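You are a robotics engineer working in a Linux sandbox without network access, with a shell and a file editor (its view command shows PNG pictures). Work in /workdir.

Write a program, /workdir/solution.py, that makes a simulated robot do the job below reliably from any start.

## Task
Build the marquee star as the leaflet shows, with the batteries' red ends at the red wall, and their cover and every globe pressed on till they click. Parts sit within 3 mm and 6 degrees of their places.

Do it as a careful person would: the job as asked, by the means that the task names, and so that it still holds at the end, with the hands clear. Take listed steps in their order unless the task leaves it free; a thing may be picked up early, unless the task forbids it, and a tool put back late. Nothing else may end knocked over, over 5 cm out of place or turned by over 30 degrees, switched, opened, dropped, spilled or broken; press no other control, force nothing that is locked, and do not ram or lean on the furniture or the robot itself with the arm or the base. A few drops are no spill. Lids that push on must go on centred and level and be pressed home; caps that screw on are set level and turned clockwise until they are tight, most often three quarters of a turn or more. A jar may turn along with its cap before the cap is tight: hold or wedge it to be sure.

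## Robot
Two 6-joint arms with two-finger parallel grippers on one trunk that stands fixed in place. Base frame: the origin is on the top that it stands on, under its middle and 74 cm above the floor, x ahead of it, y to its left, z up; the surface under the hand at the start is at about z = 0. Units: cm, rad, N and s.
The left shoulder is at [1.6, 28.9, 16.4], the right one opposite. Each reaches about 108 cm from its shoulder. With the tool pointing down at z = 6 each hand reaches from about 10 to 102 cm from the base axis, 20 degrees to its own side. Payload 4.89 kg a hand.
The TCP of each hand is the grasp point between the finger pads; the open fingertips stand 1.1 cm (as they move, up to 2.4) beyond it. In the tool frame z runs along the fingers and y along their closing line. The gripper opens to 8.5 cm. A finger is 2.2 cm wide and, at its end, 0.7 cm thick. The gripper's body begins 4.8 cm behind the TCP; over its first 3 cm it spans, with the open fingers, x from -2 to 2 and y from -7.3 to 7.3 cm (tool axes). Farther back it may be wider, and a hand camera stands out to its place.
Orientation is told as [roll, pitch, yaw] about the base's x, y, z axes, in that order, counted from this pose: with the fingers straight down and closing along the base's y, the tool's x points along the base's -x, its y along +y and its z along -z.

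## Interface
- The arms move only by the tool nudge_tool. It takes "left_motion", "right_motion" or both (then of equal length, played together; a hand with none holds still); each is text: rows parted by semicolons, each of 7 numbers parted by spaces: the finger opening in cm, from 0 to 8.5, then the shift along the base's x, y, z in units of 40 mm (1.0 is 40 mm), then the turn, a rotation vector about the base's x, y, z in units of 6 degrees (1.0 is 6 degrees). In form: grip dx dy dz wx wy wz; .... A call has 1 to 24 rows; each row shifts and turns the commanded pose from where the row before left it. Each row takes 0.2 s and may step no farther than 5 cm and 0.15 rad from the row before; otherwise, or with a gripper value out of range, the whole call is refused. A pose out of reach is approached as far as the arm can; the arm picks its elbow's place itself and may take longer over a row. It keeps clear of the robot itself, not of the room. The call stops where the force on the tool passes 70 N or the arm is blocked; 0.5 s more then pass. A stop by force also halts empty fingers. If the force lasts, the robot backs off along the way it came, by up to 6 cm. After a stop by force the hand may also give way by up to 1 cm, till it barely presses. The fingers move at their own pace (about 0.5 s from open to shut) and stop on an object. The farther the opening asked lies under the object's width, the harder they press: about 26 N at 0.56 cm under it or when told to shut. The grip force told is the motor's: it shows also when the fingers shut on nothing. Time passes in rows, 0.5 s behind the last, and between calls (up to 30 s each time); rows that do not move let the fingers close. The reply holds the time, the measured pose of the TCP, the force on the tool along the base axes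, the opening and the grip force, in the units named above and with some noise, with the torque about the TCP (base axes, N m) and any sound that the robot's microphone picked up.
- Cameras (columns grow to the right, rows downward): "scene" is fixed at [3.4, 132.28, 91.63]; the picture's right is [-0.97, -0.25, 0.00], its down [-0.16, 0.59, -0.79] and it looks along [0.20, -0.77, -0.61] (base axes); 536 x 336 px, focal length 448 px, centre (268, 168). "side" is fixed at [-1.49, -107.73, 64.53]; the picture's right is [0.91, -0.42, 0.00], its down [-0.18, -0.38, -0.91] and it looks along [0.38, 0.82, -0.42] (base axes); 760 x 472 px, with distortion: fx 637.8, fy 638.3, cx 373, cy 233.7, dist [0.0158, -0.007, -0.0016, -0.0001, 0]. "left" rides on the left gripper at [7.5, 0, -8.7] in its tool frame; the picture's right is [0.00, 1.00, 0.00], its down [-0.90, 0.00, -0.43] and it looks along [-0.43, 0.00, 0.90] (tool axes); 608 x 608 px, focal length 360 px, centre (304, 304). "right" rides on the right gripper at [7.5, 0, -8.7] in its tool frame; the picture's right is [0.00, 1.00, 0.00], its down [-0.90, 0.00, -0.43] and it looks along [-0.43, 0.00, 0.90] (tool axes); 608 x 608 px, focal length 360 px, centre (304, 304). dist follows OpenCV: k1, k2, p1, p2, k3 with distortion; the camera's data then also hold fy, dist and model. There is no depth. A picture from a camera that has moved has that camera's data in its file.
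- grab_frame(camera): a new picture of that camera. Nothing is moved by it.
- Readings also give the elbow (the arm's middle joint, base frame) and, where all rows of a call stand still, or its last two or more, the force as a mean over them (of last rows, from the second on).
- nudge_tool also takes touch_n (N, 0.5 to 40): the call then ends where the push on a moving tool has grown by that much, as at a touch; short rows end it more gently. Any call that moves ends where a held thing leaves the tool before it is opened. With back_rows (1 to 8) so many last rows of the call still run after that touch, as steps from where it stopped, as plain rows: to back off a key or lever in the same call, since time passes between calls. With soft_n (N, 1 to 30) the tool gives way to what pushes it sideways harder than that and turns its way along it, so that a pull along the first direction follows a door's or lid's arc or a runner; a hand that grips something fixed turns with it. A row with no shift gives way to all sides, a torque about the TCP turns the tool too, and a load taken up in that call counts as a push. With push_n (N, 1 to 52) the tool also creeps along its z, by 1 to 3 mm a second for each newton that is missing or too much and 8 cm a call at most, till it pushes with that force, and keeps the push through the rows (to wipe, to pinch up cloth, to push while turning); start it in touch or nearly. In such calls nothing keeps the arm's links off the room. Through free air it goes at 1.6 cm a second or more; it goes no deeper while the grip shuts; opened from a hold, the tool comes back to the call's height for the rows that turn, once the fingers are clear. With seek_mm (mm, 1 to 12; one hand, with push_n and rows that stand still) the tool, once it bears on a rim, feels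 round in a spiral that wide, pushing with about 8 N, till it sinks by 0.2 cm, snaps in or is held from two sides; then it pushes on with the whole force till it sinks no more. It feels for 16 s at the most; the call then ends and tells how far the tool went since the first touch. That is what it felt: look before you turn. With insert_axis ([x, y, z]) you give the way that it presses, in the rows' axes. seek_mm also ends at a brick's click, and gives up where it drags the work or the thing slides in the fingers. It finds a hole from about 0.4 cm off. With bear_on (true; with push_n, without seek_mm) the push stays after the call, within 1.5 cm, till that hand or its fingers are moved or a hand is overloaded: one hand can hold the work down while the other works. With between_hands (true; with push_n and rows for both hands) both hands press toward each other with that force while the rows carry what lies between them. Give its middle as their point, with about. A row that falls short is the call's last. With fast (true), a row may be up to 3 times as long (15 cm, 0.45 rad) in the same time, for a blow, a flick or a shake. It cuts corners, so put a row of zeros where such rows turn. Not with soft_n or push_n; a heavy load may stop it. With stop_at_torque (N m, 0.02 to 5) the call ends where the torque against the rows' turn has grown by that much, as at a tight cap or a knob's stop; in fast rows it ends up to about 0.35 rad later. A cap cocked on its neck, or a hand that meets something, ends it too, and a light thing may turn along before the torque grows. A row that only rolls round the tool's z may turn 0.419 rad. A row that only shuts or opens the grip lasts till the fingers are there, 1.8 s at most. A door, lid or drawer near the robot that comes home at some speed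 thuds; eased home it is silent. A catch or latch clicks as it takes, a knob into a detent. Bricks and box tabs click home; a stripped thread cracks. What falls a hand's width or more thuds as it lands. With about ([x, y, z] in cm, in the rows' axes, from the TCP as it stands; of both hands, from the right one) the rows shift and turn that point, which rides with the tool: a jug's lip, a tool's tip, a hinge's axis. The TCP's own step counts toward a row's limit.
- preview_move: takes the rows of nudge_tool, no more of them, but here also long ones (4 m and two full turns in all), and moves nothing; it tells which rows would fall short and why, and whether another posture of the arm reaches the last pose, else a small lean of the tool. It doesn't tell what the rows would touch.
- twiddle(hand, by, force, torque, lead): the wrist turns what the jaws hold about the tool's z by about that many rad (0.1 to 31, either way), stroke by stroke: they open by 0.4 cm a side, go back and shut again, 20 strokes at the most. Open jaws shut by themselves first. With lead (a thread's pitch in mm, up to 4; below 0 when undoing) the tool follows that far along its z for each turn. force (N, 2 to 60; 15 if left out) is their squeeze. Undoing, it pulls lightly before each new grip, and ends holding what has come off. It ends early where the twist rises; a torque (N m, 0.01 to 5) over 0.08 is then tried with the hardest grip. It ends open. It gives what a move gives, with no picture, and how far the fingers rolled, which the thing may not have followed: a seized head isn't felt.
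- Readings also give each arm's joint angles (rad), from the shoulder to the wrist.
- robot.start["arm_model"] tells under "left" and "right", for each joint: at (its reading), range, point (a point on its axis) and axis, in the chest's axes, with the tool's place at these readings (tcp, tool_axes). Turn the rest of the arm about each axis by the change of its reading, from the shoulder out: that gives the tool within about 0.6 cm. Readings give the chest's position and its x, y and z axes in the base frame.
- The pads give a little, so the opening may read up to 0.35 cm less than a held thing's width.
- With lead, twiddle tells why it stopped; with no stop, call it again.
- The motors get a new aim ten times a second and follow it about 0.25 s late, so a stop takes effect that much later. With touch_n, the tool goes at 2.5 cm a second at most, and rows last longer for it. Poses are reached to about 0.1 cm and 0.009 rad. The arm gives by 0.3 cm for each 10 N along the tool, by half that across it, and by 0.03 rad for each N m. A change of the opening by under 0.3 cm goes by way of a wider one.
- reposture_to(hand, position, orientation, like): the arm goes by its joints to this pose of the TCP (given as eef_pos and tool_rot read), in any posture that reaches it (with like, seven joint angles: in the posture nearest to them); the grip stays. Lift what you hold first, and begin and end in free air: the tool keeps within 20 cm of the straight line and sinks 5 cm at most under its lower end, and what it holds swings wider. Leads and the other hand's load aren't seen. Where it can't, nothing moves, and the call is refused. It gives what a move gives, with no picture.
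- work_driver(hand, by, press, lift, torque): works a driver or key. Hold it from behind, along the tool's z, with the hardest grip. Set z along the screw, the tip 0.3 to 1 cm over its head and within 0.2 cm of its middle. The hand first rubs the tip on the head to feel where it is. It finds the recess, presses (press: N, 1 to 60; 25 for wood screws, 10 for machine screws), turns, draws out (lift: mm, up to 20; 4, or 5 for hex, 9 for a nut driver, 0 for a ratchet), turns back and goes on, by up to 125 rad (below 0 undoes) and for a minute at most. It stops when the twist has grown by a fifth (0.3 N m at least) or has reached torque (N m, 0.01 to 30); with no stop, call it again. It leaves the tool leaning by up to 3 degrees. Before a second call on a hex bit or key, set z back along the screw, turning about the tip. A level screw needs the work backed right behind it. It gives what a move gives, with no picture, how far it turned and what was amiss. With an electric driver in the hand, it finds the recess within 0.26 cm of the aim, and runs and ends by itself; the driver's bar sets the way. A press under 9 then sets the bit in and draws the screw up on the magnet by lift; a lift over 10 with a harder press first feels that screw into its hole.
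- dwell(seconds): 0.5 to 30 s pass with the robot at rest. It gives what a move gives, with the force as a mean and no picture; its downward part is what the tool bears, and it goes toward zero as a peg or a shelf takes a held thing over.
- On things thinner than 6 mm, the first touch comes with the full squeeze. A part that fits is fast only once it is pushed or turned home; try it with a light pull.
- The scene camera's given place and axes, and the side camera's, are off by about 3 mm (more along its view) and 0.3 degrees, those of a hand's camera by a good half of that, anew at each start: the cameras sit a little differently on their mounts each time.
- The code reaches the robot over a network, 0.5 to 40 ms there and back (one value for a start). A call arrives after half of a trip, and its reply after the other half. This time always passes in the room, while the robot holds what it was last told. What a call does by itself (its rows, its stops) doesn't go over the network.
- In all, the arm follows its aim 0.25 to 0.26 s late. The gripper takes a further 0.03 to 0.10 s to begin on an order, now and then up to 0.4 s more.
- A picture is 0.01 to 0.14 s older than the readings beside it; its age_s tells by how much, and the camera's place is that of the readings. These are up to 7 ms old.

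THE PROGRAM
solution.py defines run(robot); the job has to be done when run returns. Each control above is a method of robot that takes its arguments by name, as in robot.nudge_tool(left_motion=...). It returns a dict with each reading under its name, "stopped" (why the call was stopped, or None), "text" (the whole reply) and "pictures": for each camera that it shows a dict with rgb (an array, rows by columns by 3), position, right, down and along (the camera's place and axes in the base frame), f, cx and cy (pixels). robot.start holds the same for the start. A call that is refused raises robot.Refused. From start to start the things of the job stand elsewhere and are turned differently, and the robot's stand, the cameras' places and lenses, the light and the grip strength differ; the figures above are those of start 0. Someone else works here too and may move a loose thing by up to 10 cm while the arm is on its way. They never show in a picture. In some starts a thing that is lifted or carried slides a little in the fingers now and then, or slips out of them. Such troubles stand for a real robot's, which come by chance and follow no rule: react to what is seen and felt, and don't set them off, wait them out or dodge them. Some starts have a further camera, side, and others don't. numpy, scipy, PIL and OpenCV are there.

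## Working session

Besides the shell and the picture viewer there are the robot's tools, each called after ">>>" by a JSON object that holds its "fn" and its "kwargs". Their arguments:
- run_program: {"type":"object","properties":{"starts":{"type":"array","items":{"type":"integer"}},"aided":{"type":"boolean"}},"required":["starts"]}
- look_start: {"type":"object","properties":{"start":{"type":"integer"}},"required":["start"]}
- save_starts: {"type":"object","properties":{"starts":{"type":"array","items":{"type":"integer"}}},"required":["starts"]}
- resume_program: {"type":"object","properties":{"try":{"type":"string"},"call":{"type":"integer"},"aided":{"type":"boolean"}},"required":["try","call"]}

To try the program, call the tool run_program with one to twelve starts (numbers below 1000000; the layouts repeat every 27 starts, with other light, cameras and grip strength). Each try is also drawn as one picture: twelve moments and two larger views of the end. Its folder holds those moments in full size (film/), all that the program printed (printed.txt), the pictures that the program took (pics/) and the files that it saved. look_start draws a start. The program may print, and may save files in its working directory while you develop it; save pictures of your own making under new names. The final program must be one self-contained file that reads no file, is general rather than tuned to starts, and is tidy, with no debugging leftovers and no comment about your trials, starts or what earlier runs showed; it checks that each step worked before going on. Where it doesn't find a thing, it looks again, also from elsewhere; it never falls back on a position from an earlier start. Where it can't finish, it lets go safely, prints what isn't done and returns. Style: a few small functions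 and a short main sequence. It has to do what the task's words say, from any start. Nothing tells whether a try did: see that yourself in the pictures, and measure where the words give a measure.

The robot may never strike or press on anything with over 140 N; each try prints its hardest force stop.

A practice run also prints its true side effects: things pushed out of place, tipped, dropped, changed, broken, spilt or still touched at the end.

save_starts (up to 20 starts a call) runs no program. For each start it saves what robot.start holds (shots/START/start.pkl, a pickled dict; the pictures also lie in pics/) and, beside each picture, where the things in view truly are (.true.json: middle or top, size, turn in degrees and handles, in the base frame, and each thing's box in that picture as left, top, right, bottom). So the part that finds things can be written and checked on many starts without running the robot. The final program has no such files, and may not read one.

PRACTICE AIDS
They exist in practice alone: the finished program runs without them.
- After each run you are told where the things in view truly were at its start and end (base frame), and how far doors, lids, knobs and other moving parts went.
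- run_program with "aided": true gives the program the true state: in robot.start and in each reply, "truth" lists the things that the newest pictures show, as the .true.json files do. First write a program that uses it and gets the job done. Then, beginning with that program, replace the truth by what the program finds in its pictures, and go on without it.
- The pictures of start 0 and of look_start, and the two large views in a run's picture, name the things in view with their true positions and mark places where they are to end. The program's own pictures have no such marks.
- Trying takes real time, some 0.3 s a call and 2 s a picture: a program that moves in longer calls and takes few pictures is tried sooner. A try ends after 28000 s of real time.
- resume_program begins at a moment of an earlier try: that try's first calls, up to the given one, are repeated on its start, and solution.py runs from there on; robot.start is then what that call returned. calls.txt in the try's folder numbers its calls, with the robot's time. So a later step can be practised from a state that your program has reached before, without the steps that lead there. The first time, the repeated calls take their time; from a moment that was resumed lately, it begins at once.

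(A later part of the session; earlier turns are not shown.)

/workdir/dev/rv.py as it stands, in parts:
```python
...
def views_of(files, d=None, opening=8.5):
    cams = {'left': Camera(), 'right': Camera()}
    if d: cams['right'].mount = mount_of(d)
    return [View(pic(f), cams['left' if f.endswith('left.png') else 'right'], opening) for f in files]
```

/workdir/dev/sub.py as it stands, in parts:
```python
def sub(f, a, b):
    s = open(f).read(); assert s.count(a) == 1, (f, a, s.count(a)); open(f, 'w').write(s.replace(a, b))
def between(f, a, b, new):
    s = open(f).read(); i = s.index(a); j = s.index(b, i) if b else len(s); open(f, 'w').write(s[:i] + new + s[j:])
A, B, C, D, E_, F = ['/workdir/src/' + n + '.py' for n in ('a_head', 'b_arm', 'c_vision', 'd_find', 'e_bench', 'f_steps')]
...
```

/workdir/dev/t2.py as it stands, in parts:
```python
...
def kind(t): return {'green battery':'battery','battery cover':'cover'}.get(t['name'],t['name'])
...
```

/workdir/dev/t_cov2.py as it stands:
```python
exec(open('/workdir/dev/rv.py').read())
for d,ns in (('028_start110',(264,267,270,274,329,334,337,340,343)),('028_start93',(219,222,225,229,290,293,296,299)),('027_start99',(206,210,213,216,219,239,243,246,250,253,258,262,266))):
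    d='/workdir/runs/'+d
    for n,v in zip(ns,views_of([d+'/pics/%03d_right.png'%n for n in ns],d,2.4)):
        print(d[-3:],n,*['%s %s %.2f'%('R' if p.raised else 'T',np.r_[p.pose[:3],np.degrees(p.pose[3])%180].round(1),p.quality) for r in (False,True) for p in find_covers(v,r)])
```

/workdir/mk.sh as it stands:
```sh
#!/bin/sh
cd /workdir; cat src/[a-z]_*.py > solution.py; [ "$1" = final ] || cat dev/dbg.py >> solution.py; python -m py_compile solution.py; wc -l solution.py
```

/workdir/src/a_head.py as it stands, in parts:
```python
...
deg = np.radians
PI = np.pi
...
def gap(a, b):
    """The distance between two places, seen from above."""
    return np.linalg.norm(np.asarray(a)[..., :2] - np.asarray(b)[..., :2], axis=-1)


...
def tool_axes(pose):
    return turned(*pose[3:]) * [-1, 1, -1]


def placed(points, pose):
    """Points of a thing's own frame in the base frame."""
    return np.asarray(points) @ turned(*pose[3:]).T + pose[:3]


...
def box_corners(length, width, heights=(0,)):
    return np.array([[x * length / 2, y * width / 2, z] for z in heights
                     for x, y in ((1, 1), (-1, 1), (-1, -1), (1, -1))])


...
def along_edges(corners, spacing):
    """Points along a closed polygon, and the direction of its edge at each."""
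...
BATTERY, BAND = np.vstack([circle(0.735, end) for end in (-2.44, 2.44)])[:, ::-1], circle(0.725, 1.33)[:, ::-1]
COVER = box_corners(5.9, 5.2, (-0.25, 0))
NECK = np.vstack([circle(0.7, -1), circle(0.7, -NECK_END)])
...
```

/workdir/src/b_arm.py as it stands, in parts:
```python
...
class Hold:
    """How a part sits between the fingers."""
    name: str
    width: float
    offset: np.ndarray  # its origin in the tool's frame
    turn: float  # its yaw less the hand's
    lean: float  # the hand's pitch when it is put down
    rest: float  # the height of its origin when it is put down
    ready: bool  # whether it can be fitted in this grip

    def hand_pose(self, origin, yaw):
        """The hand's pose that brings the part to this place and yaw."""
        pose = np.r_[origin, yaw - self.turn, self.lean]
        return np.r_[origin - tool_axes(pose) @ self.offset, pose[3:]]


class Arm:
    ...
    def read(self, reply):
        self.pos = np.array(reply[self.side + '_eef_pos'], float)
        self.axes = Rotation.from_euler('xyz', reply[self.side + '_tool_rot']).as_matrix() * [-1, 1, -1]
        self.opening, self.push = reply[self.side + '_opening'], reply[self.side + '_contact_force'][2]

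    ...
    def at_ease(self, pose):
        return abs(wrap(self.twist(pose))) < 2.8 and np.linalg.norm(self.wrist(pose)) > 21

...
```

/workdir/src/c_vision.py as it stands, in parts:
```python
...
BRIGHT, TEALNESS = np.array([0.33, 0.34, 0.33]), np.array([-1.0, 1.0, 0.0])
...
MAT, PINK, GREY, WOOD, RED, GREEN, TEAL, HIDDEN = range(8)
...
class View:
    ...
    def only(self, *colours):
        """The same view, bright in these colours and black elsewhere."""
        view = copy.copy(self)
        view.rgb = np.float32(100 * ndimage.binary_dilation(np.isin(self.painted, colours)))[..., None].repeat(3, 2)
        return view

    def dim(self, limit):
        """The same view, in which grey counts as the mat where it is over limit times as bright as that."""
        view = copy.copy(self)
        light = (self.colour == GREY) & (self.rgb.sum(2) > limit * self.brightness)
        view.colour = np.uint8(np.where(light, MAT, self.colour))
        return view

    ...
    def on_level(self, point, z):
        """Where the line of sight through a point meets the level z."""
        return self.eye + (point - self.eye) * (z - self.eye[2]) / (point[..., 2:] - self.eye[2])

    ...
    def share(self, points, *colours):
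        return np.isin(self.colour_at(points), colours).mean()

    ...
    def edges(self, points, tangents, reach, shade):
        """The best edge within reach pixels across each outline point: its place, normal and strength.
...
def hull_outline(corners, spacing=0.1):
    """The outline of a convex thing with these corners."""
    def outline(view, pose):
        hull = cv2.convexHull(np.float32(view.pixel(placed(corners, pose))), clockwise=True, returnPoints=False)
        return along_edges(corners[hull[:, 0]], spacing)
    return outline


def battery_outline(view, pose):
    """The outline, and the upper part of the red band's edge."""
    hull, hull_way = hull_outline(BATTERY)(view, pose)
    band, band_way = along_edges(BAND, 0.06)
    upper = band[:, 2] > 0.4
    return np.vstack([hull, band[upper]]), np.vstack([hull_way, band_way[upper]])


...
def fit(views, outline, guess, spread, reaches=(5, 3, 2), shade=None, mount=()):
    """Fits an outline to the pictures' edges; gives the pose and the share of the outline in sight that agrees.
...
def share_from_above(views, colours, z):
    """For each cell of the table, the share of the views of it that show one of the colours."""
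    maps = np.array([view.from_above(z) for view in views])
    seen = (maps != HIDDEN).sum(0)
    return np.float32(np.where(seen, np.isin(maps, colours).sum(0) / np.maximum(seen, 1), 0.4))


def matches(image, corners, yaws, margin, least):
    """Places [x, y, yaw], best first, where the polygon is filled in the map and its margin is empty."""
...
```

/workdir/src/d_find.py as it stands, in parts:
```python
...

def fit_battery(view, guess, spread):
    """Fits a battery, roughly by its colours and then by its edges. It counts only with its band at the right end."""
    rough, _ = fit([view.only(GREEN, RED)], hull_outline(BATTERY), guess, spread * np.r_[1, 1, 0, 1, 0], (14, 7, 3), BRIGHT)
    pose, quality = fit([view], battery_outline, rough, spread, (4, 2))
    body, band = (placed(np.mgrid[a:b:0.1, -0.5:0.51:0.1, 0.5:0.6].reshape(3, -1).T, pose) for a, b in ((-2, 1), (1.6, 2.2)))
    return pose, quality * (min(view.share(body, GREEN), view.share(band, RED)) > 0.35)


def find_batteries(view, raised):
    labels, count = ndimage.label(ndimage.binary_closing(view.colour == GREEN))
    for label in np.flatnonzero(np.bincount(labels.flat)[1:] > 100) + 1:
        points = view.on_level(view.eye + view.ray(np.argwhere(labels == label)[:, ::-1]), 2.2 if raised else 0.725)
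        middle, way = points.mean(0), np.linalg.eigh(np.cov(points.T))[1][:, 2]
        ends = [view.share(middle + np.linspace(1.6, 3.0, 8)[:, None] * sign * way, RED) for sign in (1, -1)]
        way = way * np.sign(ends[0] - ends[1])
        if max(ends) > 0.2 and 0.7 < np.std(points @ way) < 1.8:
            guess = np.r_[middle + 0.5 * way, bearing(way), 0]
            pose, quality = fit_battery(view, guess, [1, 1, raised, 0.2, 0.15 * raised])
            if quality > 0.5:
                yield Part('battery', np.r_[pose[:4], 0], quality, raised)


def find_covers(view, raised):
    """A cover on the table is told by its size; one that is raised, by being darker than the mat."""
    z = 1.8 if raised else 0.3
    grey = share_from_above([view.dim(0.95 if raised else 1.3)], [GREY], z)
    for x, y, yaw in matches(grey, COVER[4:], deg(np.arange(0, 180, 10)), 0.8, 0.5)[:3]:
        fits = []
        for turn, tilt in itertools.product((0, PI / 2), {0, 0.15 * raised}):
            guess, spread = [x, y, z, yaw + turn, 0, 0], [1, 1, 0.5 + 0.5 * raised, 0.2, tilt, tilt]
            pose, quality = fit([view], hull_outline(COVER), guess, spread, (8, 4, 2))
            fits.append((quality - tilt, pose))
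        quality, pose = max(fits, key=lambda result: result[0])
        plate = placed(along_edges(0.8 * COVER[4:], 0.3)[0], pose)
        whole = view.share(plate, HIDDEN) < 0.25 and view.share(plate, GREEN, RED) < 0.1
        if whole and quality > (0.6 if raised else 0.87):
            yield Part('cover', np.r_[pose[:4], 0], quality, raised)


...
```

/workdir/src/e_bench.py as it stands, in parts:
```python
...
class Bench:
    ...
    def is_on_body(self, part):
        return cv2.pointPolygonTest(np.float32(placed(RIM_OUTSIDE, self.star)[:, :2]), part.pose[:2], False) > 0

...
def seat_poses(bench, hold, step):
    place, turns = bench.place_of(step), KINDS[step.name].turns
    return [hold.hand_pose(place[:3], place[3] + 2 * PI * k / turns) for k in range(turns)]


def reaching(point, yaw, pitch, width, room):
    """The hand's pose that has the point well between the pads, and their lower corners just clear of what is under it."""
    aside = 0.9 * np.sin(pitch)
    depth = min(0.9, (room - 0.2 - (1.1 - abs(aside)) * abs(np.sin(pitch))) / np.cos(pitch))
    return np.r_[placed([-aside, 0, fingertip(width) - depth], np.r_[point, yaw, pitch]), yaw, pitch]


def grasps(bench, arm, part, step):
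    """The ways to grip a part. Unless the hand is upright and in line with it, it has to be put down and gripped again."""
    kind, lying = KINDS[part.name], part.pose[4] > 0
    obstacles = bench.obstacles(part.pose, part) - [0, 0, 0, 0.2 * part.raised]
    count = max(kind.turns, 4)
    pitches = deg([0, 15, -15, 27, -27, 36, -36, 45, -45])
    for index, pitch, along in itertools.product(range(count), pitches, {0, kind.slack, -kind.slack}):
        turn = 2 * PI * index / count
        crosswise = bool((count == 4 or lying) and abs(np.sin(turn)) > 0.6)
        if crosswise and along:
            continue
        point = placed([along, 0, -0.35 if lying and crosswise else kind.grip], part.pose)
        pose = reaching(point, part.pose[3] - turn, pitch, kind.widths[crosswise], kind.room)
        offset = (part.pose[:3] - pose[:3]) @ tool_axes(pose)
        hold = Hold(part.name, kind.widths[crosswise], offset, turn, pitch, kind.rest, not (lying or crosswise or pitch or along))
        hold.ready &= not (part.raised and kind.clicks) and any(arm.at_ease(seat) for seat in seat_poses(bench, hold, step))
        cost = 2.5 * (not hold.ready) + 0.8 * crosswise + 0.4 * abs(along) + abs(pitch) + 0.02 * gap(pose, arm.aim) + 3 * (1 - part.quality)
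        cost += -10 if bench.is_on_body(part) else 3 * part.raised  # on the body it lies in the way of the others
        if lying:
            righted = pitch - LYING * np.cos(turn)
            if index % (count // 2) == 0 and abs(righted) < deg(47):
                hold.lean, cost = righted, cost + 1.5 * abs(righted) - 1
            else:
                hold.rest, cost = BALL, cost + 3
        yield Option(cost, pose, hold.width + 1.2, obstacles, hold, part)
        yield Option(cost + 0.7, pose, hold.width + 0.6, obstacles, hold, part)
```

View /workdir/v/a.png

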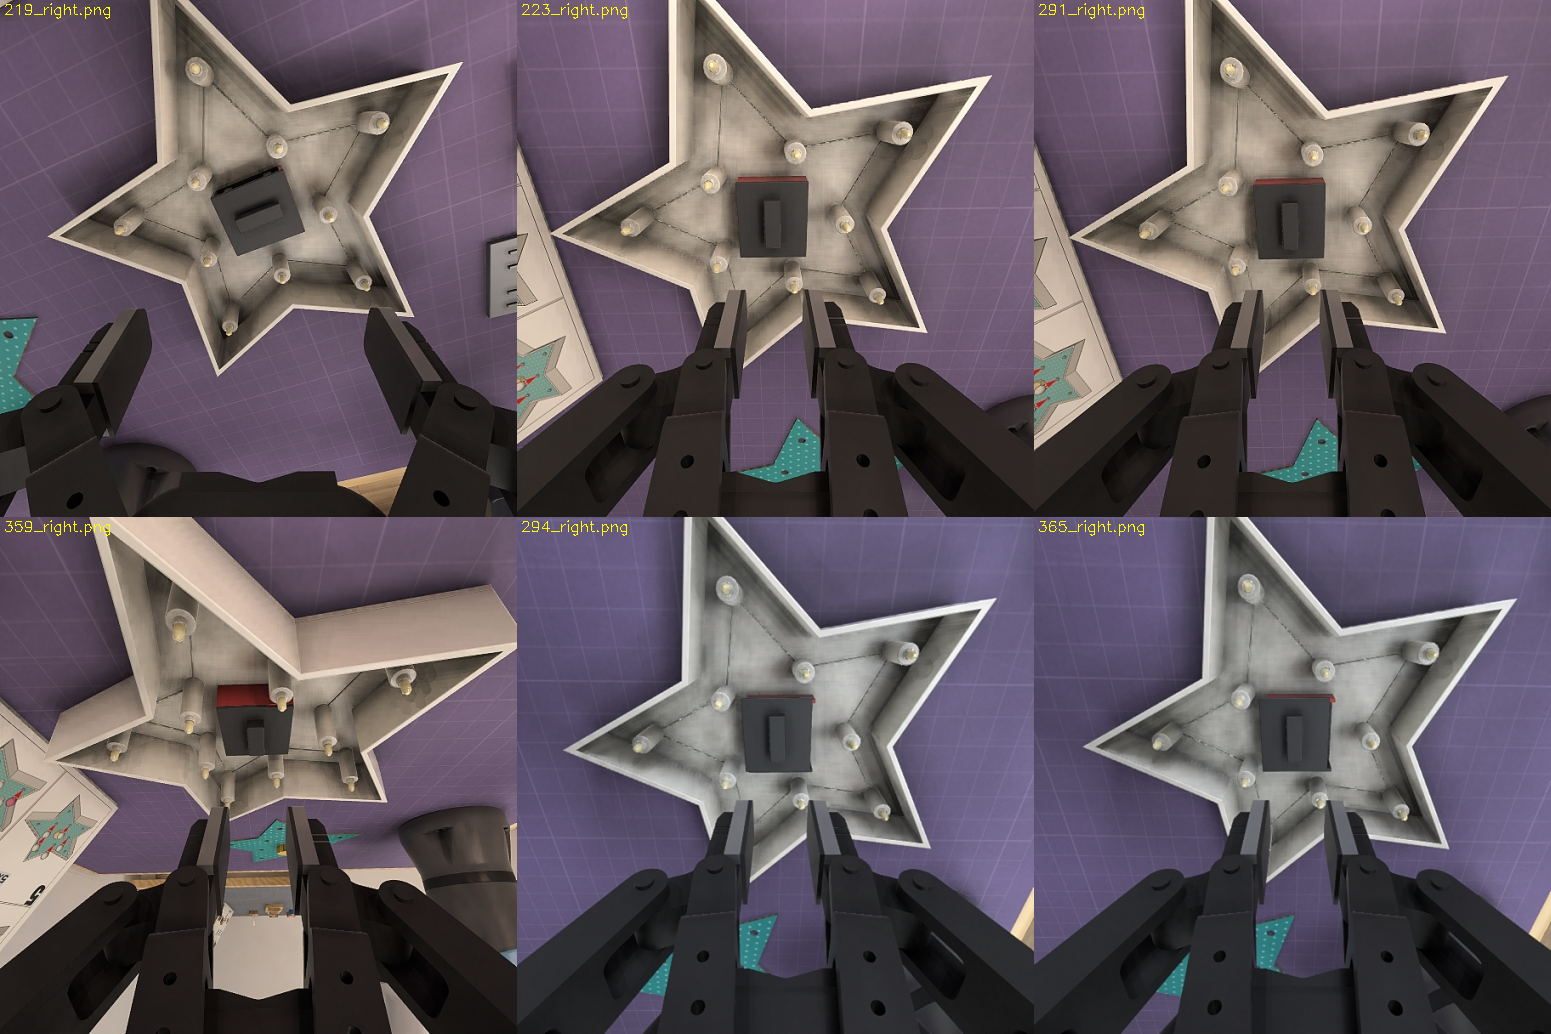

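```bash
cd /workdir; cat > dev/t_cov3.py <<'E'
exec(open('/workdir/dev/rv.py').read())
for d,ns in (('031_start55',(219,223,291,359)),('031_start53',(294,365))):
    d='/workdir/runs/'+d
    for n,view in zip(ns,views_of([d+'/pics/%03d_right.png'%n for n in ns],d,2.4)):
        z=1.8; raised=True
        grey = share_from_above([view.dim(0.95)], [GREY], z)
        print(d[-3:],n)
        for x, y, yaw in matches(grey, COVER[4:], deg(np.arange(0, 180, 10)), 0.8, 0.5)[:3]:
            print('  match',x,y,np.degrees(yaw))
            for z0 in (1.8,2.8):
              for turn, tilt in itertools.product((0, PI / 2), {0, 0.15 * raised}):
                p=view.on_level(np.array([x,y,1.8]),z0)
                guess, spread = [*p, yaw + turn, 0, 0], [1, 1, 0.5 + 0.5 * raised, 0.2, tilt, tilt]
                pose, quality = fit([view], hull_outline(COVER), guess, spread, (8, 4, 2))
                print('     ',z0,round(turn,1),tilt,np.r_[pose[:3],np.degrees(pose[3:])].round(1),'%.2f'%quality)
E
python dev/t_cov3.py
```

```text
t55 219
  match 35.75 13.25 90.0
      1.8 0 0 [36.3 13.   2.9 90.1  0.   0. ] 0.93
      1.8 0 0.15 [36.3 13.   2.9 90.1 -0.1 -0. ] 0.93
      1.8 1.6 0 [ 35.4  14.1  -0.2 180.1   0.    0. ] 0.68
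      1.8 1.6 0.15 [ 35.5  14.    0.3 179.2   3.9  -2.1] 0.76
      2.8 0 0 [36.3 13.   2.9 90.1  0.   0. ] 0.93
      2.8 0 0.15 [36.3 13.   2.9 90.1 -0.1 -0. ] 0.93
      2.8 1.6 0 [ 36.4  12.7   5.6 180.2   0.    0. ] 0.66
      2.8 1.6 0.15 [ 36.7  12.8   4.9 174.1  24.3  -8. ] 0.67
  match 37.5 13.25 90.0
      1.8 0 0 [37.3 13.6  0.6 90.2  0.   0. ] 0.59
      1.8 0 0.15 [ 37.7  13.    2.8  90.2  -1.1 -16.1] 0.69
      1.8 1.6 0 [ 37.3  13.3   3.1 179.9   0.    0. ] 0.44
      1.8 1.6 0.15 [ 37.5  13.5   2.  173.8  23.7 -10.6] 0.62
      2.8 0 0 [37.6 13.   2.9 90.   0.   0. ] 0.61
      2.8 0 0.15 [ 37.7  13.    2.9  90.2  -1.  -16.2] 0.67
      2.8 1.6 0 [ 37.7  12.7   5.5 180.2   0.    0. ] 0.72
      2.8 1.6 0.15 [ 37.7  12.7   5.6 180.2   0.1   0. ] 0.74
t55 223
  match 36.75 13.0 0.0
      1.8 0 0 [36.6 12.8  2.4  0.2  0.   0. ] 0.66
      1.8 0 0.15 [36.6 12.7  2.8  0.5  1.1 -4.2] 0.71
      1.8 1.6 0 [36.7 12.5  4.  90.2  0.   0. ] 0.57
      1.8 1.6 0.15 [36.5 12.3  4.8 91.   6.9  1.6] 0.79
      2.8 0 0 [36.6 12.7  2.7  0.3  0.   0. ] 0.59
      2.8 0 0.15 [ 36.7  12.4   3.8   0.9   2.5 -10.6] 0.69
      2.8 1.6 0 [36.4 12.5  4.  90.3  0.   0. ] 0.72
      2.8 1.6 0.15 [36.5 12.3  4.9 90.9  7.5  1.4] 0.78
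t55 291
  match 36.75 13.25 0.0
      1.8 0 0 [36.7 12.7  3.2  0.3  0.   0. ] 0.59
      1.8 0 0.15 [36.7 12.5  3.9  4.  15.6 23. ] 0.77
      1.8 1.6 0 [37.  13.1  2.6 90.1  0.   0. ] 0.54
      1.8 1.6 0.15 [ 37.1  12.9   2.4  89.4 -36.1   2. ] 0.65
      2.8 0 0 [36.7 12.6  3.3  0.3  0.   0. ] 0.59
      2.8 0 0.15 [36.7 12.5  3.9  4.  15.6 23.2] 0.77
      2.8 1.6 0 [36.4 12.5  4.  90.4  0.   0. ] 0.80
      2.8 1.6 0.15 [36.5 12.2  4.9 91.1  7.5  1.8] 0.77
t55 359
  match 36.25 14.25 90.0
      1.8 0 0 [36.3 13.2  2.7 90.2  0.   0. ] 0.94
      1.8 0 0.15 [36.3 13.2  2.7 90.2  0.3  0.1] 0.96
      1.8 1.6 0 [ 36.3  14.9   0.8 180.3   0.    0. ] 0.70
      1.8 1.6 0.15 [ 36.3  15.1   1.1 183.5  -2.3 -13.1] 0.74
      2.8 0 0 [36.3 13.2  2.7 90.2  0.   0. ] 0.94
      2.8 0 0.15 [36.3 13.2  2.7 90.2  0.3  0.1] 0.96
      2.8 1.6 0 [ 36.3  14.9   0.8 180.3   0.    0. ] 0.70
      2.8 1.6 0.15 [ 36.3  15.4   0.9 177.6   1.8 -13.6] 0.76
t53 294
  match 23.5 16.0 0.0
      1.8 0 0 [23.4 16.   2.8  1.1  0.   0. ] 0.65
      1.8 0 0.15 [23.4 16.   2.8  1.  -0.7  1.7] 0.64
      1.8 1.6 0 [23.3 16.   2.3 98.3  0.   0. ] 0.26
      1.8 1.6 0.15 [23.2 15.7  3.6 93.5 15.5  5.6] 0.60
      2.8 0 0 [23.4 16.   2.8  1.2  0.   0. ] 0.65
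      2.8 0 0.15 [23.4 16.   2.8  1.3  0.6 -0.3] 0.65
      2.8 1.6 0 [23.3 15.2  4.8 91.1  0.   0. ] 0.43
      2.8 1.6 0.15 [23.3 15.5  4.4 93.6 18.5  5.9] 0.58
t53 365
  match 23.5 17.0 0.0
      1.8 0 0 [23.5 16.6  3.5  1.2  0.   0. ] 0.60
      1.8 0 0.15 [23.6 16.1  3.9  4.5 17.  18.4] 0.65
      1.8 1.6 0 [23.2 16.2  3.5 91.4  0.   0. ] 0.91
      1.8 1.6 0.15 [23.2 16.3  3.5 91.5 -0.8  0.9] 0.91
      2.8 0 0 [23.5 16.6  3.5  1.2  0.   0. ] 0.62
      2.8 0 0.15 [23.6 16.1  3.9  4.5 17.1 18.2] 0.64
      2.8 1.6 0 [23.2 16.2  3.5 91.4  0.   0. ] 0.91
      2.8 1.6 0.15 [23.2 16.3  3.5 91.5 -0.8  0.9] 0.91
```

```bash
cd /workdir; cat > dev/t_cov4.py <<'E'
exec(open('/workdir/dev/rv.py').read())
TAB = box_corners(3.4, 1.17, (0.8,))
def cover_outline(view, pose):
    return tuple(np.vstack(both) for both in zip(hull_outline(COVER)(view, pose), along_edges(TAB, 0.07)))
def covers(view, raised, outline):
    z = 1.8 if raised else 0.3
    grey = share_from_above([view.dim(0.95 if raised else 1.3)], [GREY], z)
    for x, y, yaw in matches(grey, COVER[4:], deg(np.arange(0, 180, 10)), 0.8, 0.5)[:3]:
        fits = []
        for turn, tilt in itertools.product((0, PI / 2), {0, 0.15 * raised}):
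            guess, spread = [x, y, z, yaw + turn, 0, 0], [1, 1, 0.5 + 0.5 * raised, 0.2, tilt, tilt]
            pose, quality = fit([view], outline, guess, spread, (8, 4, 2))
            fits.append((quality - tilt, pose))
        fits.sort(key=lambda r:-r[0])
        quality, pose = fits[0]
        plate = placed(along_edges(0.8 * COVER[4:], 0.3)[0], pose)
        whole = view.share(plate, HIDDEN) < 0.25 and view.share(plate, GREEN, RED) < 0.1
        if whole and quality>0.4: yield '%s %.2f'%(np.r_[pose[:3],np.degrees(pose[3])%180].round(1),quality)
for d,ns in (('031_start55',(219,223,291,359)),('031_start53',(294,365)),('028_start110',(264,267,270,274,329,334,337,340,343)),('028_start93',(219,222,225,229,290,293,296,299)),('027_start99',(206,210,213,216,219,239,243,246,250,253,258,262,266))):
    d='/workdir/runs/'+d
    for n,view in zip(ns,views_of([d+'/pics/%03d_right.png'%n for n in ns],d,2.4)):
        print(d[-3:],n,*covers(view,True,hull_outline(COVER)),'  ||  ',*covers(view,True,cover_outline))
E
python dev/t_cov4.py
```

```text
t55 219 [36.3 13.   2.9 90.1] 0.93 [37.3 13.6  0.6 90.2] 0.59   ||   [36.3 13.   2.9 90.1] 0.76 [37.6 13.   2.8 90. ] 0.45
t55 223 [36.6 12.8  2.4  0.2] 0.66   ||   [36.3 12.6  3.2 90. ] 0.62
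t55 291 [36.7 12.5  3.9  4. ] 0.62   ||   [36.3 13.1  2.7 90.2] 0.85
t55 359 [36.3 13.2  2.7 90.2] 0.94   ||   [36.3 13.2  2.7 90.2] 0.88
t53 294 [23.4 16.   2.8  1.1] 0.65   ||   [23.1 16.1  2.8 91.4] 0.66
t53 365 [23.2 16.2  3.5 91.4] 0.91   ||   [23.2 16.2  3.5 91.4] 0.75
110 264 [ 41.8 -14.6   1.2 162.5] 0.64   ||   [ 41.8 -14.6   1.2 162.2] 0.60
110 267 [ 42.  -14.7   1.  164.2] 0.70   ||   [ 42.2 -14.8   0.7 161.4] 0.75
110 270 [ 42.3 -14.7   0.8 161. ] 0.83   ||   [ 42.3 -14.7   0.8 160.9] 0.64
110 274 [ 42.2 -14.7   1.1 161.2] 0.82 [ 42.2 -14.7   1.1 161.2] 0.82 [ 42.2 -14.7   1.1 161.2] 0.82   ||   [ 42.2 -14.7   1.  161. ] 0.62 [ 42.2 -14.7   1.  161. ] 0.63 [ 42.2 -14.7   1.  161. ] 0.63
110 329   ||  
110 334 [ 41.8 -14.6   1.1 162.7] 0.63   ||   [ 42.2 -14.8   0.9 161.2] 0.71
110 337 [ 42.5 -14.8   0.2  73. ] 0.64 [ 42.5 -14.8   0.2  73. ] 0.65   ||   [ 42.2 -14.9   0.7 161.3] 0.76 [ 42.2 -14.9   0.7 161.3] 0.76
110 340 [ 42.4 -14.6   0.2 159.5] 0.58   ||   [ 42.3 -14.7   0.8 160.9] 0.71
110 343 [ 42.2 -14.7   1.1 161.3] 0.84 [ 42.2 -14.7   1.1 161.3] 0.84 [ 42.2 -14.7   1.1 161.3] 0.84   ||   [ 42.2 -14.7   1.  161. ] 0.62 [ 42.2 -14.7   1.  161. ] 0.62 [ 42.2 -14.7   1.  161. ] 0.62
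t93 219 [21.3 -8.2  1.1  6.4] 0.91   ||   [21.3 -8.2  1.1  6.4] 0.84
t93 222 [21.3 -8.2  1.1  6.5] 0.92   ||   [21.3 -8.2  1.2  6.5] 0.89
t93 225 [21.3 -8.2  1.1  6.5] 0.93   ||   [21.3 -8.2  1.1  6.5] 0.84
t93 229 [21.3 -8.2  1.2  6.4] 0.76   ||   [21.3 -8.3  1.2  6.4] 0.78
t93 290 [21.3 -8.2  1.2  6.5] 0.93   ||   [21.3 -8.2  1.2  6.5] 0.85
t93 293 [21.3 -8.2  1.1  6.4] 0.91 [21.3 -8.2  1.1  6.4] 0.91   ||   [21.3 -8.3  1.2  6.4] 0.90 [21.3 -8.3  1.2  6.4] 0.90
t93 296 [21.3 -8.2  1.1  6.5] 0.93 [21.3 -8.2  1.1  6.5] 0.93   ||   [21.3 -8.2  1.1  6.5] 0.85 [21.3 -8.2  1.1  6.5] 0.85
t93 299 [21.3 -8.2  1.2  6.4] 0.78   ||   [21.3 -8.2  1.2  6.5] 0.80
t99 206 [ 13.  -26.1   0.5  88.9] 1.00   ||   [ 13.  -26.1   0.4  88.9] 0.97
t99 210 [ 12.9 -26.2   0.1  88.7] 1.00 [ 43.  -13.1   2.8  41.6] 0.42 [ -9.7   3.3   0.2 168.6] 0.45   ||   [ 12.9 -26.2   0.1  88.7] 0.94
t99 213   ||  
t99 216   ||  
t99 219 [ 13.  -26.2   0.   88.7] 1.00   ||   [ 13.  -26.2   0.   88.7] 0.96
t99 239 [ -0.3   5.5   3.4 179.9] 0.56 [ -0.2   3.6   3.6 179.9] 0.57   ||  
t99 243 [ 13.1 -27.2  -0.9   1.8] 0.81   ||   [ 12.9 -26.4  -0.   88.6] 0.77
t99 246   ||  
t99 250   ||  
t99 253   ||  
t99 258   ||  
t99 262 [ 8.3  2.9  3.6 90.1] 0.42 [ 8.7  3.2  2.8 90.1] 0.41   ||  
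t99 266 [ 3.2 -3.9  2.3 90. ] 0.41   ||  
```

```bash
cd /workdir; grep -n "TROUBLE\|seen\|truth\|FAULT" runs/031_start49/trace.txt | cut -c1-200 | sed -n 8,50p; ls runs/031_start49/film
```

```text
35: 156  319   truth [34.9, 13.1, 2.2] {'yaw': -90.0, 'tilt': 9}; [32.3, 13.1, 1.7] {'yaw': -90.0, 'tilt': 8}; [23.1, -8.0, 0.5] {'yaw': -90.0, 'tilt': 0}
44: 171  347   seen [  48.1    1.9    0.7 -143.9    0. ] 0.88
45: 171  347   truth [48.1, 1.9, 0.7] {'yaw': -144.0, 'tilt': 9}; [32.3, 13.1, 1.7] {'yaw': -90.0, 'tilt': 8}
56: 208  397 FAULT planned over
63: 228  417 TROUBLE the fingers missed the cover
65: 281  514   seen [ 23.7 -26.7   0.1 163.    0. ] 1.00
66: 281  514   truth [23.6, -26.7, 0.5] {'yaw': -17.0, 'tilt': 0}
70: 289  553   seen [ 23.6 -26.8   0.3 162.9   0. ] 1.00R; [ 23.6 -26.8   0.2 162.9   0. ] 1.00
71: 289  553   truth [23.6, -26.7, 0.5] {'yaw': -17.0, 'tilt': 0}
80: 309  585   seen [ 52.1 -34.1   0.1 167.9   0. ] 1.00
81: 309  585   truth [52.0, -34.1, 0.5] {'yaw': -12.0, 'tilt': 0}
88: 320  605 FAULT drop [33.57 13.2  12.  ]
89: 322  608 TROUBLE the cover left the fingers
91: 374  701   seen [ 31.5  14.2   2.  101.8   0. ] 0.73R
92: 374  701   truth [30.6, 14.1, 2.6] {'yaw': 102.0, 'tilt': 40}
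96: 377  736   seen 
97: 377  736   truth [30.6, 14.1, 2.6] {'yaw': 102.0, 'tilt': 40}
98: 387  756   seen [ 31.1  13.6   0.3 102.3   0. ] 0.74R
99: 387  756   truth [30.6, 14.1, 2.6] {'yaw': 102.0, 'tilt': 40}
100: 387  756 TROUBLE there is no way to grip a cover  2: the arm would meet the robot's body; shor  11: the arm would meet the robot's body; sho
102: 439  859   seen [ 31.4  14.2   2.7 101.8   0. ] 0.67R
103: 439  859   truth [30.6, 14.1, 2.6] {'yaw': 102.0, 'tilt': 40}
107: 442  894   seen 
108: 442  894   truth [30.6, 14.1, 2.6] {'yaw': 102.0, 'tilt': 40}
109: 452  914   seen [ 31.2  14.2   2.2 104.3   0. ] 0.63R
110: 452  914   truth [30.6, 14.1, 2.6] {'yaw': 102.0, 'tilt': 40}
113: 456  933 TROUBLE something is in the way to the cover
115: 509 1030   seen [ 30.8  14.1   2.4 103.1   0. ] 0.78R
116: 509 1030   truth [30.6, 14.0, 2.6] {'yaw': 103.0, 'tilt': 40}
120: 512 1066   seen 
121: 512 1066   truth [30.6, 14.0, 2.6] {'yaw': 103.0, 'tilt': 40}
122: 522 1087   seen 
123: 522 1087   truth [30.6, 14.0, 2.6] {'yaw': 103.0, 'tilt': 40}
124: 522 1087 TROUBLE there is no way to grip a cover  2: the arm would meet the robot's body; shor  11: the arm would meet the robot's body; sho
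126: 574 1189   seen 
127: 574 1189   truth [30.6, 14.0, 2.6] {'yaw': 103.0, 'tilt': 40}
130: 574 1189 TROUBLE there is no way to grip a cover  2: the arm would meet the robot's body; shor  11: the arm would meet the robot's body; sho
00_0s.png
01_29s.png
02_102s.png
03_134s.png
04_195s.png
05_253s.png
06_389s.png
07_483s.png
08_676s.png
09_859s.png
10_1120s.png
11_1228s.png
```

```bash
cd /workdir; cp -r src dev/src_031; cat dev/sub.py; awk 'length>120{print FILENAME":"FNR": "$0}' src/*.py
```

```text
def sub(f, a, b):
    s = open(f).read(); assert s.count(a) == 1, (f, a, s.count(a)); open(f, 'w').write(s.replace(a, b))
def between(f, a, b, new):
    s = open(f).read(); i = s.index(a); j = s.index(b, i) if b else len(s); open(f, 'w').write(s[:i] + new + s[j:])
A, B, C, D, E_, F = ['/workdir/src/' + n + '.py' for n in ('a_head', 'b_arm', 'c_vision', 'd_find', 'e_bench', 'f_steps')]
G = '/workdir/dev/dbg.py'
src/a_head.py:44:     return np.array([[cy * cp, -sy, cy * sp], [sy * cp, cy, sy * sp], [-sp, 0, cp]]) @ [[1, 0, 0], [0, cr, -sr], [0, sr, cr]]
src/b_arm.py:121:         """Counts half of the hand's drift sideways and in turn to the commanded pose, so the next row makes up for it."""
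src/c_vision.py:162:     spread tells how far each number may be off, 0 for a fixed one; with spreads for the camera's mount, it is fitted too."""
src/d_find.py:110:     rough, _ = fit([view.only(GREEN, RED)], hull_outline(BATTERY), guess, spread * np.r_[1, 1, 0, 1, 0], (14, 7, 3), BRIGHT)
src/d_find.py:112:     body, band = (placed(np.mgrid[a:b:0.1, -0.5:0.51:0.1, 0.5:0.6].reshape(3, -1).T, pose) for a, b in ((-2, 1), (1.6, 2.2)))
src/e_bench.py:12:         self.strayed, self.sightings = [], []  # parts at the places where they went missing, and where raised ones were seen
src/e_bench.py:196:     """The hand's pose that has the point well between the pads, and their lower corners just clear of what is under it."""
src/e_bench.py:203:     """The ways to grip a part. Unless the hand is upright and in line with it, it has to be put down and gripped again."""
src/e_bench.py:216:         hold = Hold(part.name, kind.widths[crosswise], offset, turn, pitch, kind.rest, not (lying or crosswise or pitch or along))
src/e_bench.py:217:         hold.ready &= not (part.raised and kind.clicks) and any(arm.at_ease(seat) for seat in seat_poses(bench, hold, step))
src/e_bench.py:218:         cost = 2.5 * (not hold.ready) + 0.8 * crosswise + 0.4 * abs(along) + abs(pitch) + 0.02 * gap(pose, arm.aim) + 3 * (1 - part.quality)
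src/f_steps.py:12:         options = [option for part in bench.loose if part.name == step.name for option in grasps(bench, arm, part, step)]
```

```bash
cd /workdir; cat > dev/e32.py <<'E'
exec(open('dev/sub.py').read())
sub(A, """    return np.array([[cy * cp, -sy, cy * sp], [sy * cp, cy, sy * sp], [-sp, 0, cp]]) @ [[1, 0, 0], [0, cr, -sr], [0, sr, cr]]
""", """    unrolled = np.array([[cy * cp, -sy, cy * sp], [sy * cp, cy, sy * sp], [-sp, 0, cp]])
    return unrolled @ [[1, 0, 0], [0, cr, -sr], [0, sr, cr]]
""")
sub(A, "COVER = box_corners(5.9, 5.2, (-0.25, 0))", "COVER, TAB = box_corners(5.9, 5.2, (-0.25, 0)), box_corners(3.4, 1.17, (0.8,))")
sub(B, '"""Counts half of the hand\'s drift sideways and in turn to the commanded pose, so the next row makes up for it."""',
       '"""Counts half of the hand\'s drift to the commanded pose, so that the next row makes up for it."""')
sub(C, """    spread tells how far each number may be off, 0 for a fixed one; with spreads for the camera's mount, it is fitted too.\"\"\"""",
       """    spread tells how far each number may be off, 0 for a fixed one. Given spreads, the camera's mount is fitted too.\"\"\"""")
sub(C, '''def battery_outline(view, pose):''', '''def tab_outline(view, pose):
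    """The outline of the cover, and the top of its tab."""
    return [np.vstack(both) for both in zip(hull_outline(COVER)(view, pose), along_edges(TAB, 0.07))]


def battery_outline(view, pose):''')
between(D, 'def fit_battery', 'def find_batteries', '''def fit_battery(view, guess, spread):
    """Fits a battery, roughly by its colours and then by its edges. It counts only with its band at the right end."""
    level = spread * np.r_[1, 1, 0, 1, 0]
    rough, _ = fit([view.only(GREEN, RED)], hull_outline(BATTERY), guess, level, (14, 7, 3), BRIGHT)
    pose, quality = fit([view], battery_outline, rough, spread, (4, 2))
    body, band = (np.mgrid[a:b:0.1, -0.5:0.51:0.1, 0.5:0.6].reshape(3, -1).T for a, b in ((-2, 1), (1.6, 2.2)))
    return pose, quality * (min(view.share(placed(body, pose), GREEN), view.share(placed(band, pose), RED)) > 0.35)


''')
sub(D, '''    """A cover on the table is told by its size; one that is raised, by being darker than the mat."""
    z = 1.8 if raised else 0.3
    grey = share_from_above([view.dim(0.95 if raised else 1.3)], [GREY], z)
''', '''    """A cover on the table is told by its size; one that is raised, by its tab and by being darker than the mat."""
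    z, light, outline, least = (1.8, 0.95, tab_outline, 0.55) if raised else (0.3, 1.3, hull_outline(COVER), 0.87)
    grey = share_from_above([view.dim(light)], [GREY], z)
''')
sub(D, "fit([view], hull_outline(COVER), guess, spread, (8, 4, 2))\n            fits", "fit([view], outline, guess, spread, (8, 4, 2))\n            fits")
sub(D, "quality > (0.6 if raised else 0.87)", "quality > least")
sub(E_, """        self.strayed, self.sightings = [], []  # parts at the places where they went missing, and where raised ones were seen
""", """        self.strayed = []  # parts, at the places where they went missing
        self.sightings = []  # pictures of raised parts, each with the place that it suggests
""")
sub(E_, '''"""The hand's pose that has the point well between the pads, and their lower corners just clear of what is under it."""''',
        '''"""The hand's pose that has the point well between the pads, and their corners just clear of what is under it."""''')
sub(E_, '''"""The ways to grip a part. Unless the hand is upright and in line with it, it has to be put down and gripped again."""''',
        '''"""The ways to grip a part. Unless the hand is upright and in line with it, it must be put down and regripped."""''')
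between(E_, "        point = placed([along, 0, -0.35", "        if lying:", '''        point = placed([along, 0, -0.35 if lying and crosswise else kind.grip], part.pose)
        pose = reaching(point, part.pose[3] - turn, pitch, kind.widths[crosswise], kind.room)
        offset = (part.pose[:3] - pose[:3]) @ tool_axes(pose)
        hold = Hold(part.name, kind.widths[crosswise], offset, turn, pitch, kind.rest)
        if not (lying or crosswise or pitch or along or part.raised and kind.clicks):
            hold.ready = any(arm.at_ease(seat) for seat in seat_poses(bench, hold, step))
        cost = 2.5 * (not hold.ready) + 0.8 * crosswise + 0.4 * abs(along) + abs(pitch)
        cost += 0.02 * gap(pose, arm.aim) + 3 * (1 - part.quality)
        cost += -10 if bench.is_on_body(part) else 3 * part.raised  # on the body it lies in the way of the others
''')
sub(B, "    ready: bool  # whether", "    ready: bool = False  # whether")
sub(F, """        options = [option for part in bench.loose if part.name == step.name for option in grasps(bench, arm, part, step)]
""", """        parts = [part for part in bench.loose if part.name == step.name]
        options = [option for part in parts for option in grasps(bench, arm, part, step)]
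""")
E
python dev/e32.py; awk 'length>120{print FILENAME":"FNR": "$0}' src/*.py; ./mk.sh; python dev/t_cov2.py | head -30
```

```text
1208 solution.py
110 264 R [ 41.8 -14.6   1.2 162.2] 0.60
110 267 R [ 42.2 -14.8   0.7 161.4] 0.75
110 270 R [ 42.3 -14.7   0.8 160.9] 0.64
110 274 R [ 42.2 -14.7   1.  161. ] 0.62 R [ 42.2 -14.7   1.  161. ] 0.63 R [ 42.2 -14.7   1.  161. ] 0.63
110 329
110 334 R [ 42.2 -14.8   0.9 161.2] 0.71
110 337 R [ 42.2 -14.9   0.7 161.3] 0.76 R [ 42.2 -14.9   0.7 161.3] 0.76
110 340 R [ 42.3 -14.7   0.8 160.9] 0.71
110 343 R [ 42.2 -14.7   1.  161. ] 0.62 R [ 42.2 -14.7   1.  161. ] 0.62 R [ 42.2 -14.7   1.  161. ] 0.62
t93 219 R [21.3 -8.2  1.1  6.4] 0.84
t93 222 R [21.3 -8.2  1.2  6.5] 0.89
t93 225 R [21.3 -8.2  1.1  6.5] 0.84
t93 229 R [21.3 -8.3  1.2  6.4] 0.78
t93 290 R [21.3 -8.2  1.2  6.5] 0.85
t93 293 R [21.3 -8.3  1.2  6.4] 0.90 R [21.3 -8.3  1.2  6.4] 0.90
t93 296 R [21.3 -8.2  1.1  6.5] 0.85 R [21.3 -8.2  1.1  6.5] 0.85
t93 299 R [21.3 -8.2  1.2  6.5] 0.80
t99 206 T [ 13.  -26.1   0.5  88.9] 1.00 T [ 13.  -26.1   0.5  88.9] 1.00 R [ 13.  -26.1   0.4  88.9] 0.97
t99 210 T [ 12.9 -26.2   0.1  88.7] 1.00 T [ 12.9 -26.2   0.1  88.7] 1.00 R [ 12.9 -26.2   0.1  88.7] 0.94
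t99 213
t99 216
t99 219 T [ 13.  -26.2   0.   88.7] 1.00 T [ 13.  -26.2   0.   88.7] 1.00 T [ 13.  -26.2   0.   88.7] 1.00 R [ 13.  -26.2   0.   88.7] 0.96
t99 239
t99 243 R [ 12.9 -26.4  -0.   88.6] 0.77
t99 246
t99 250
t99 253
t99 258
t99 262
t99 266
```

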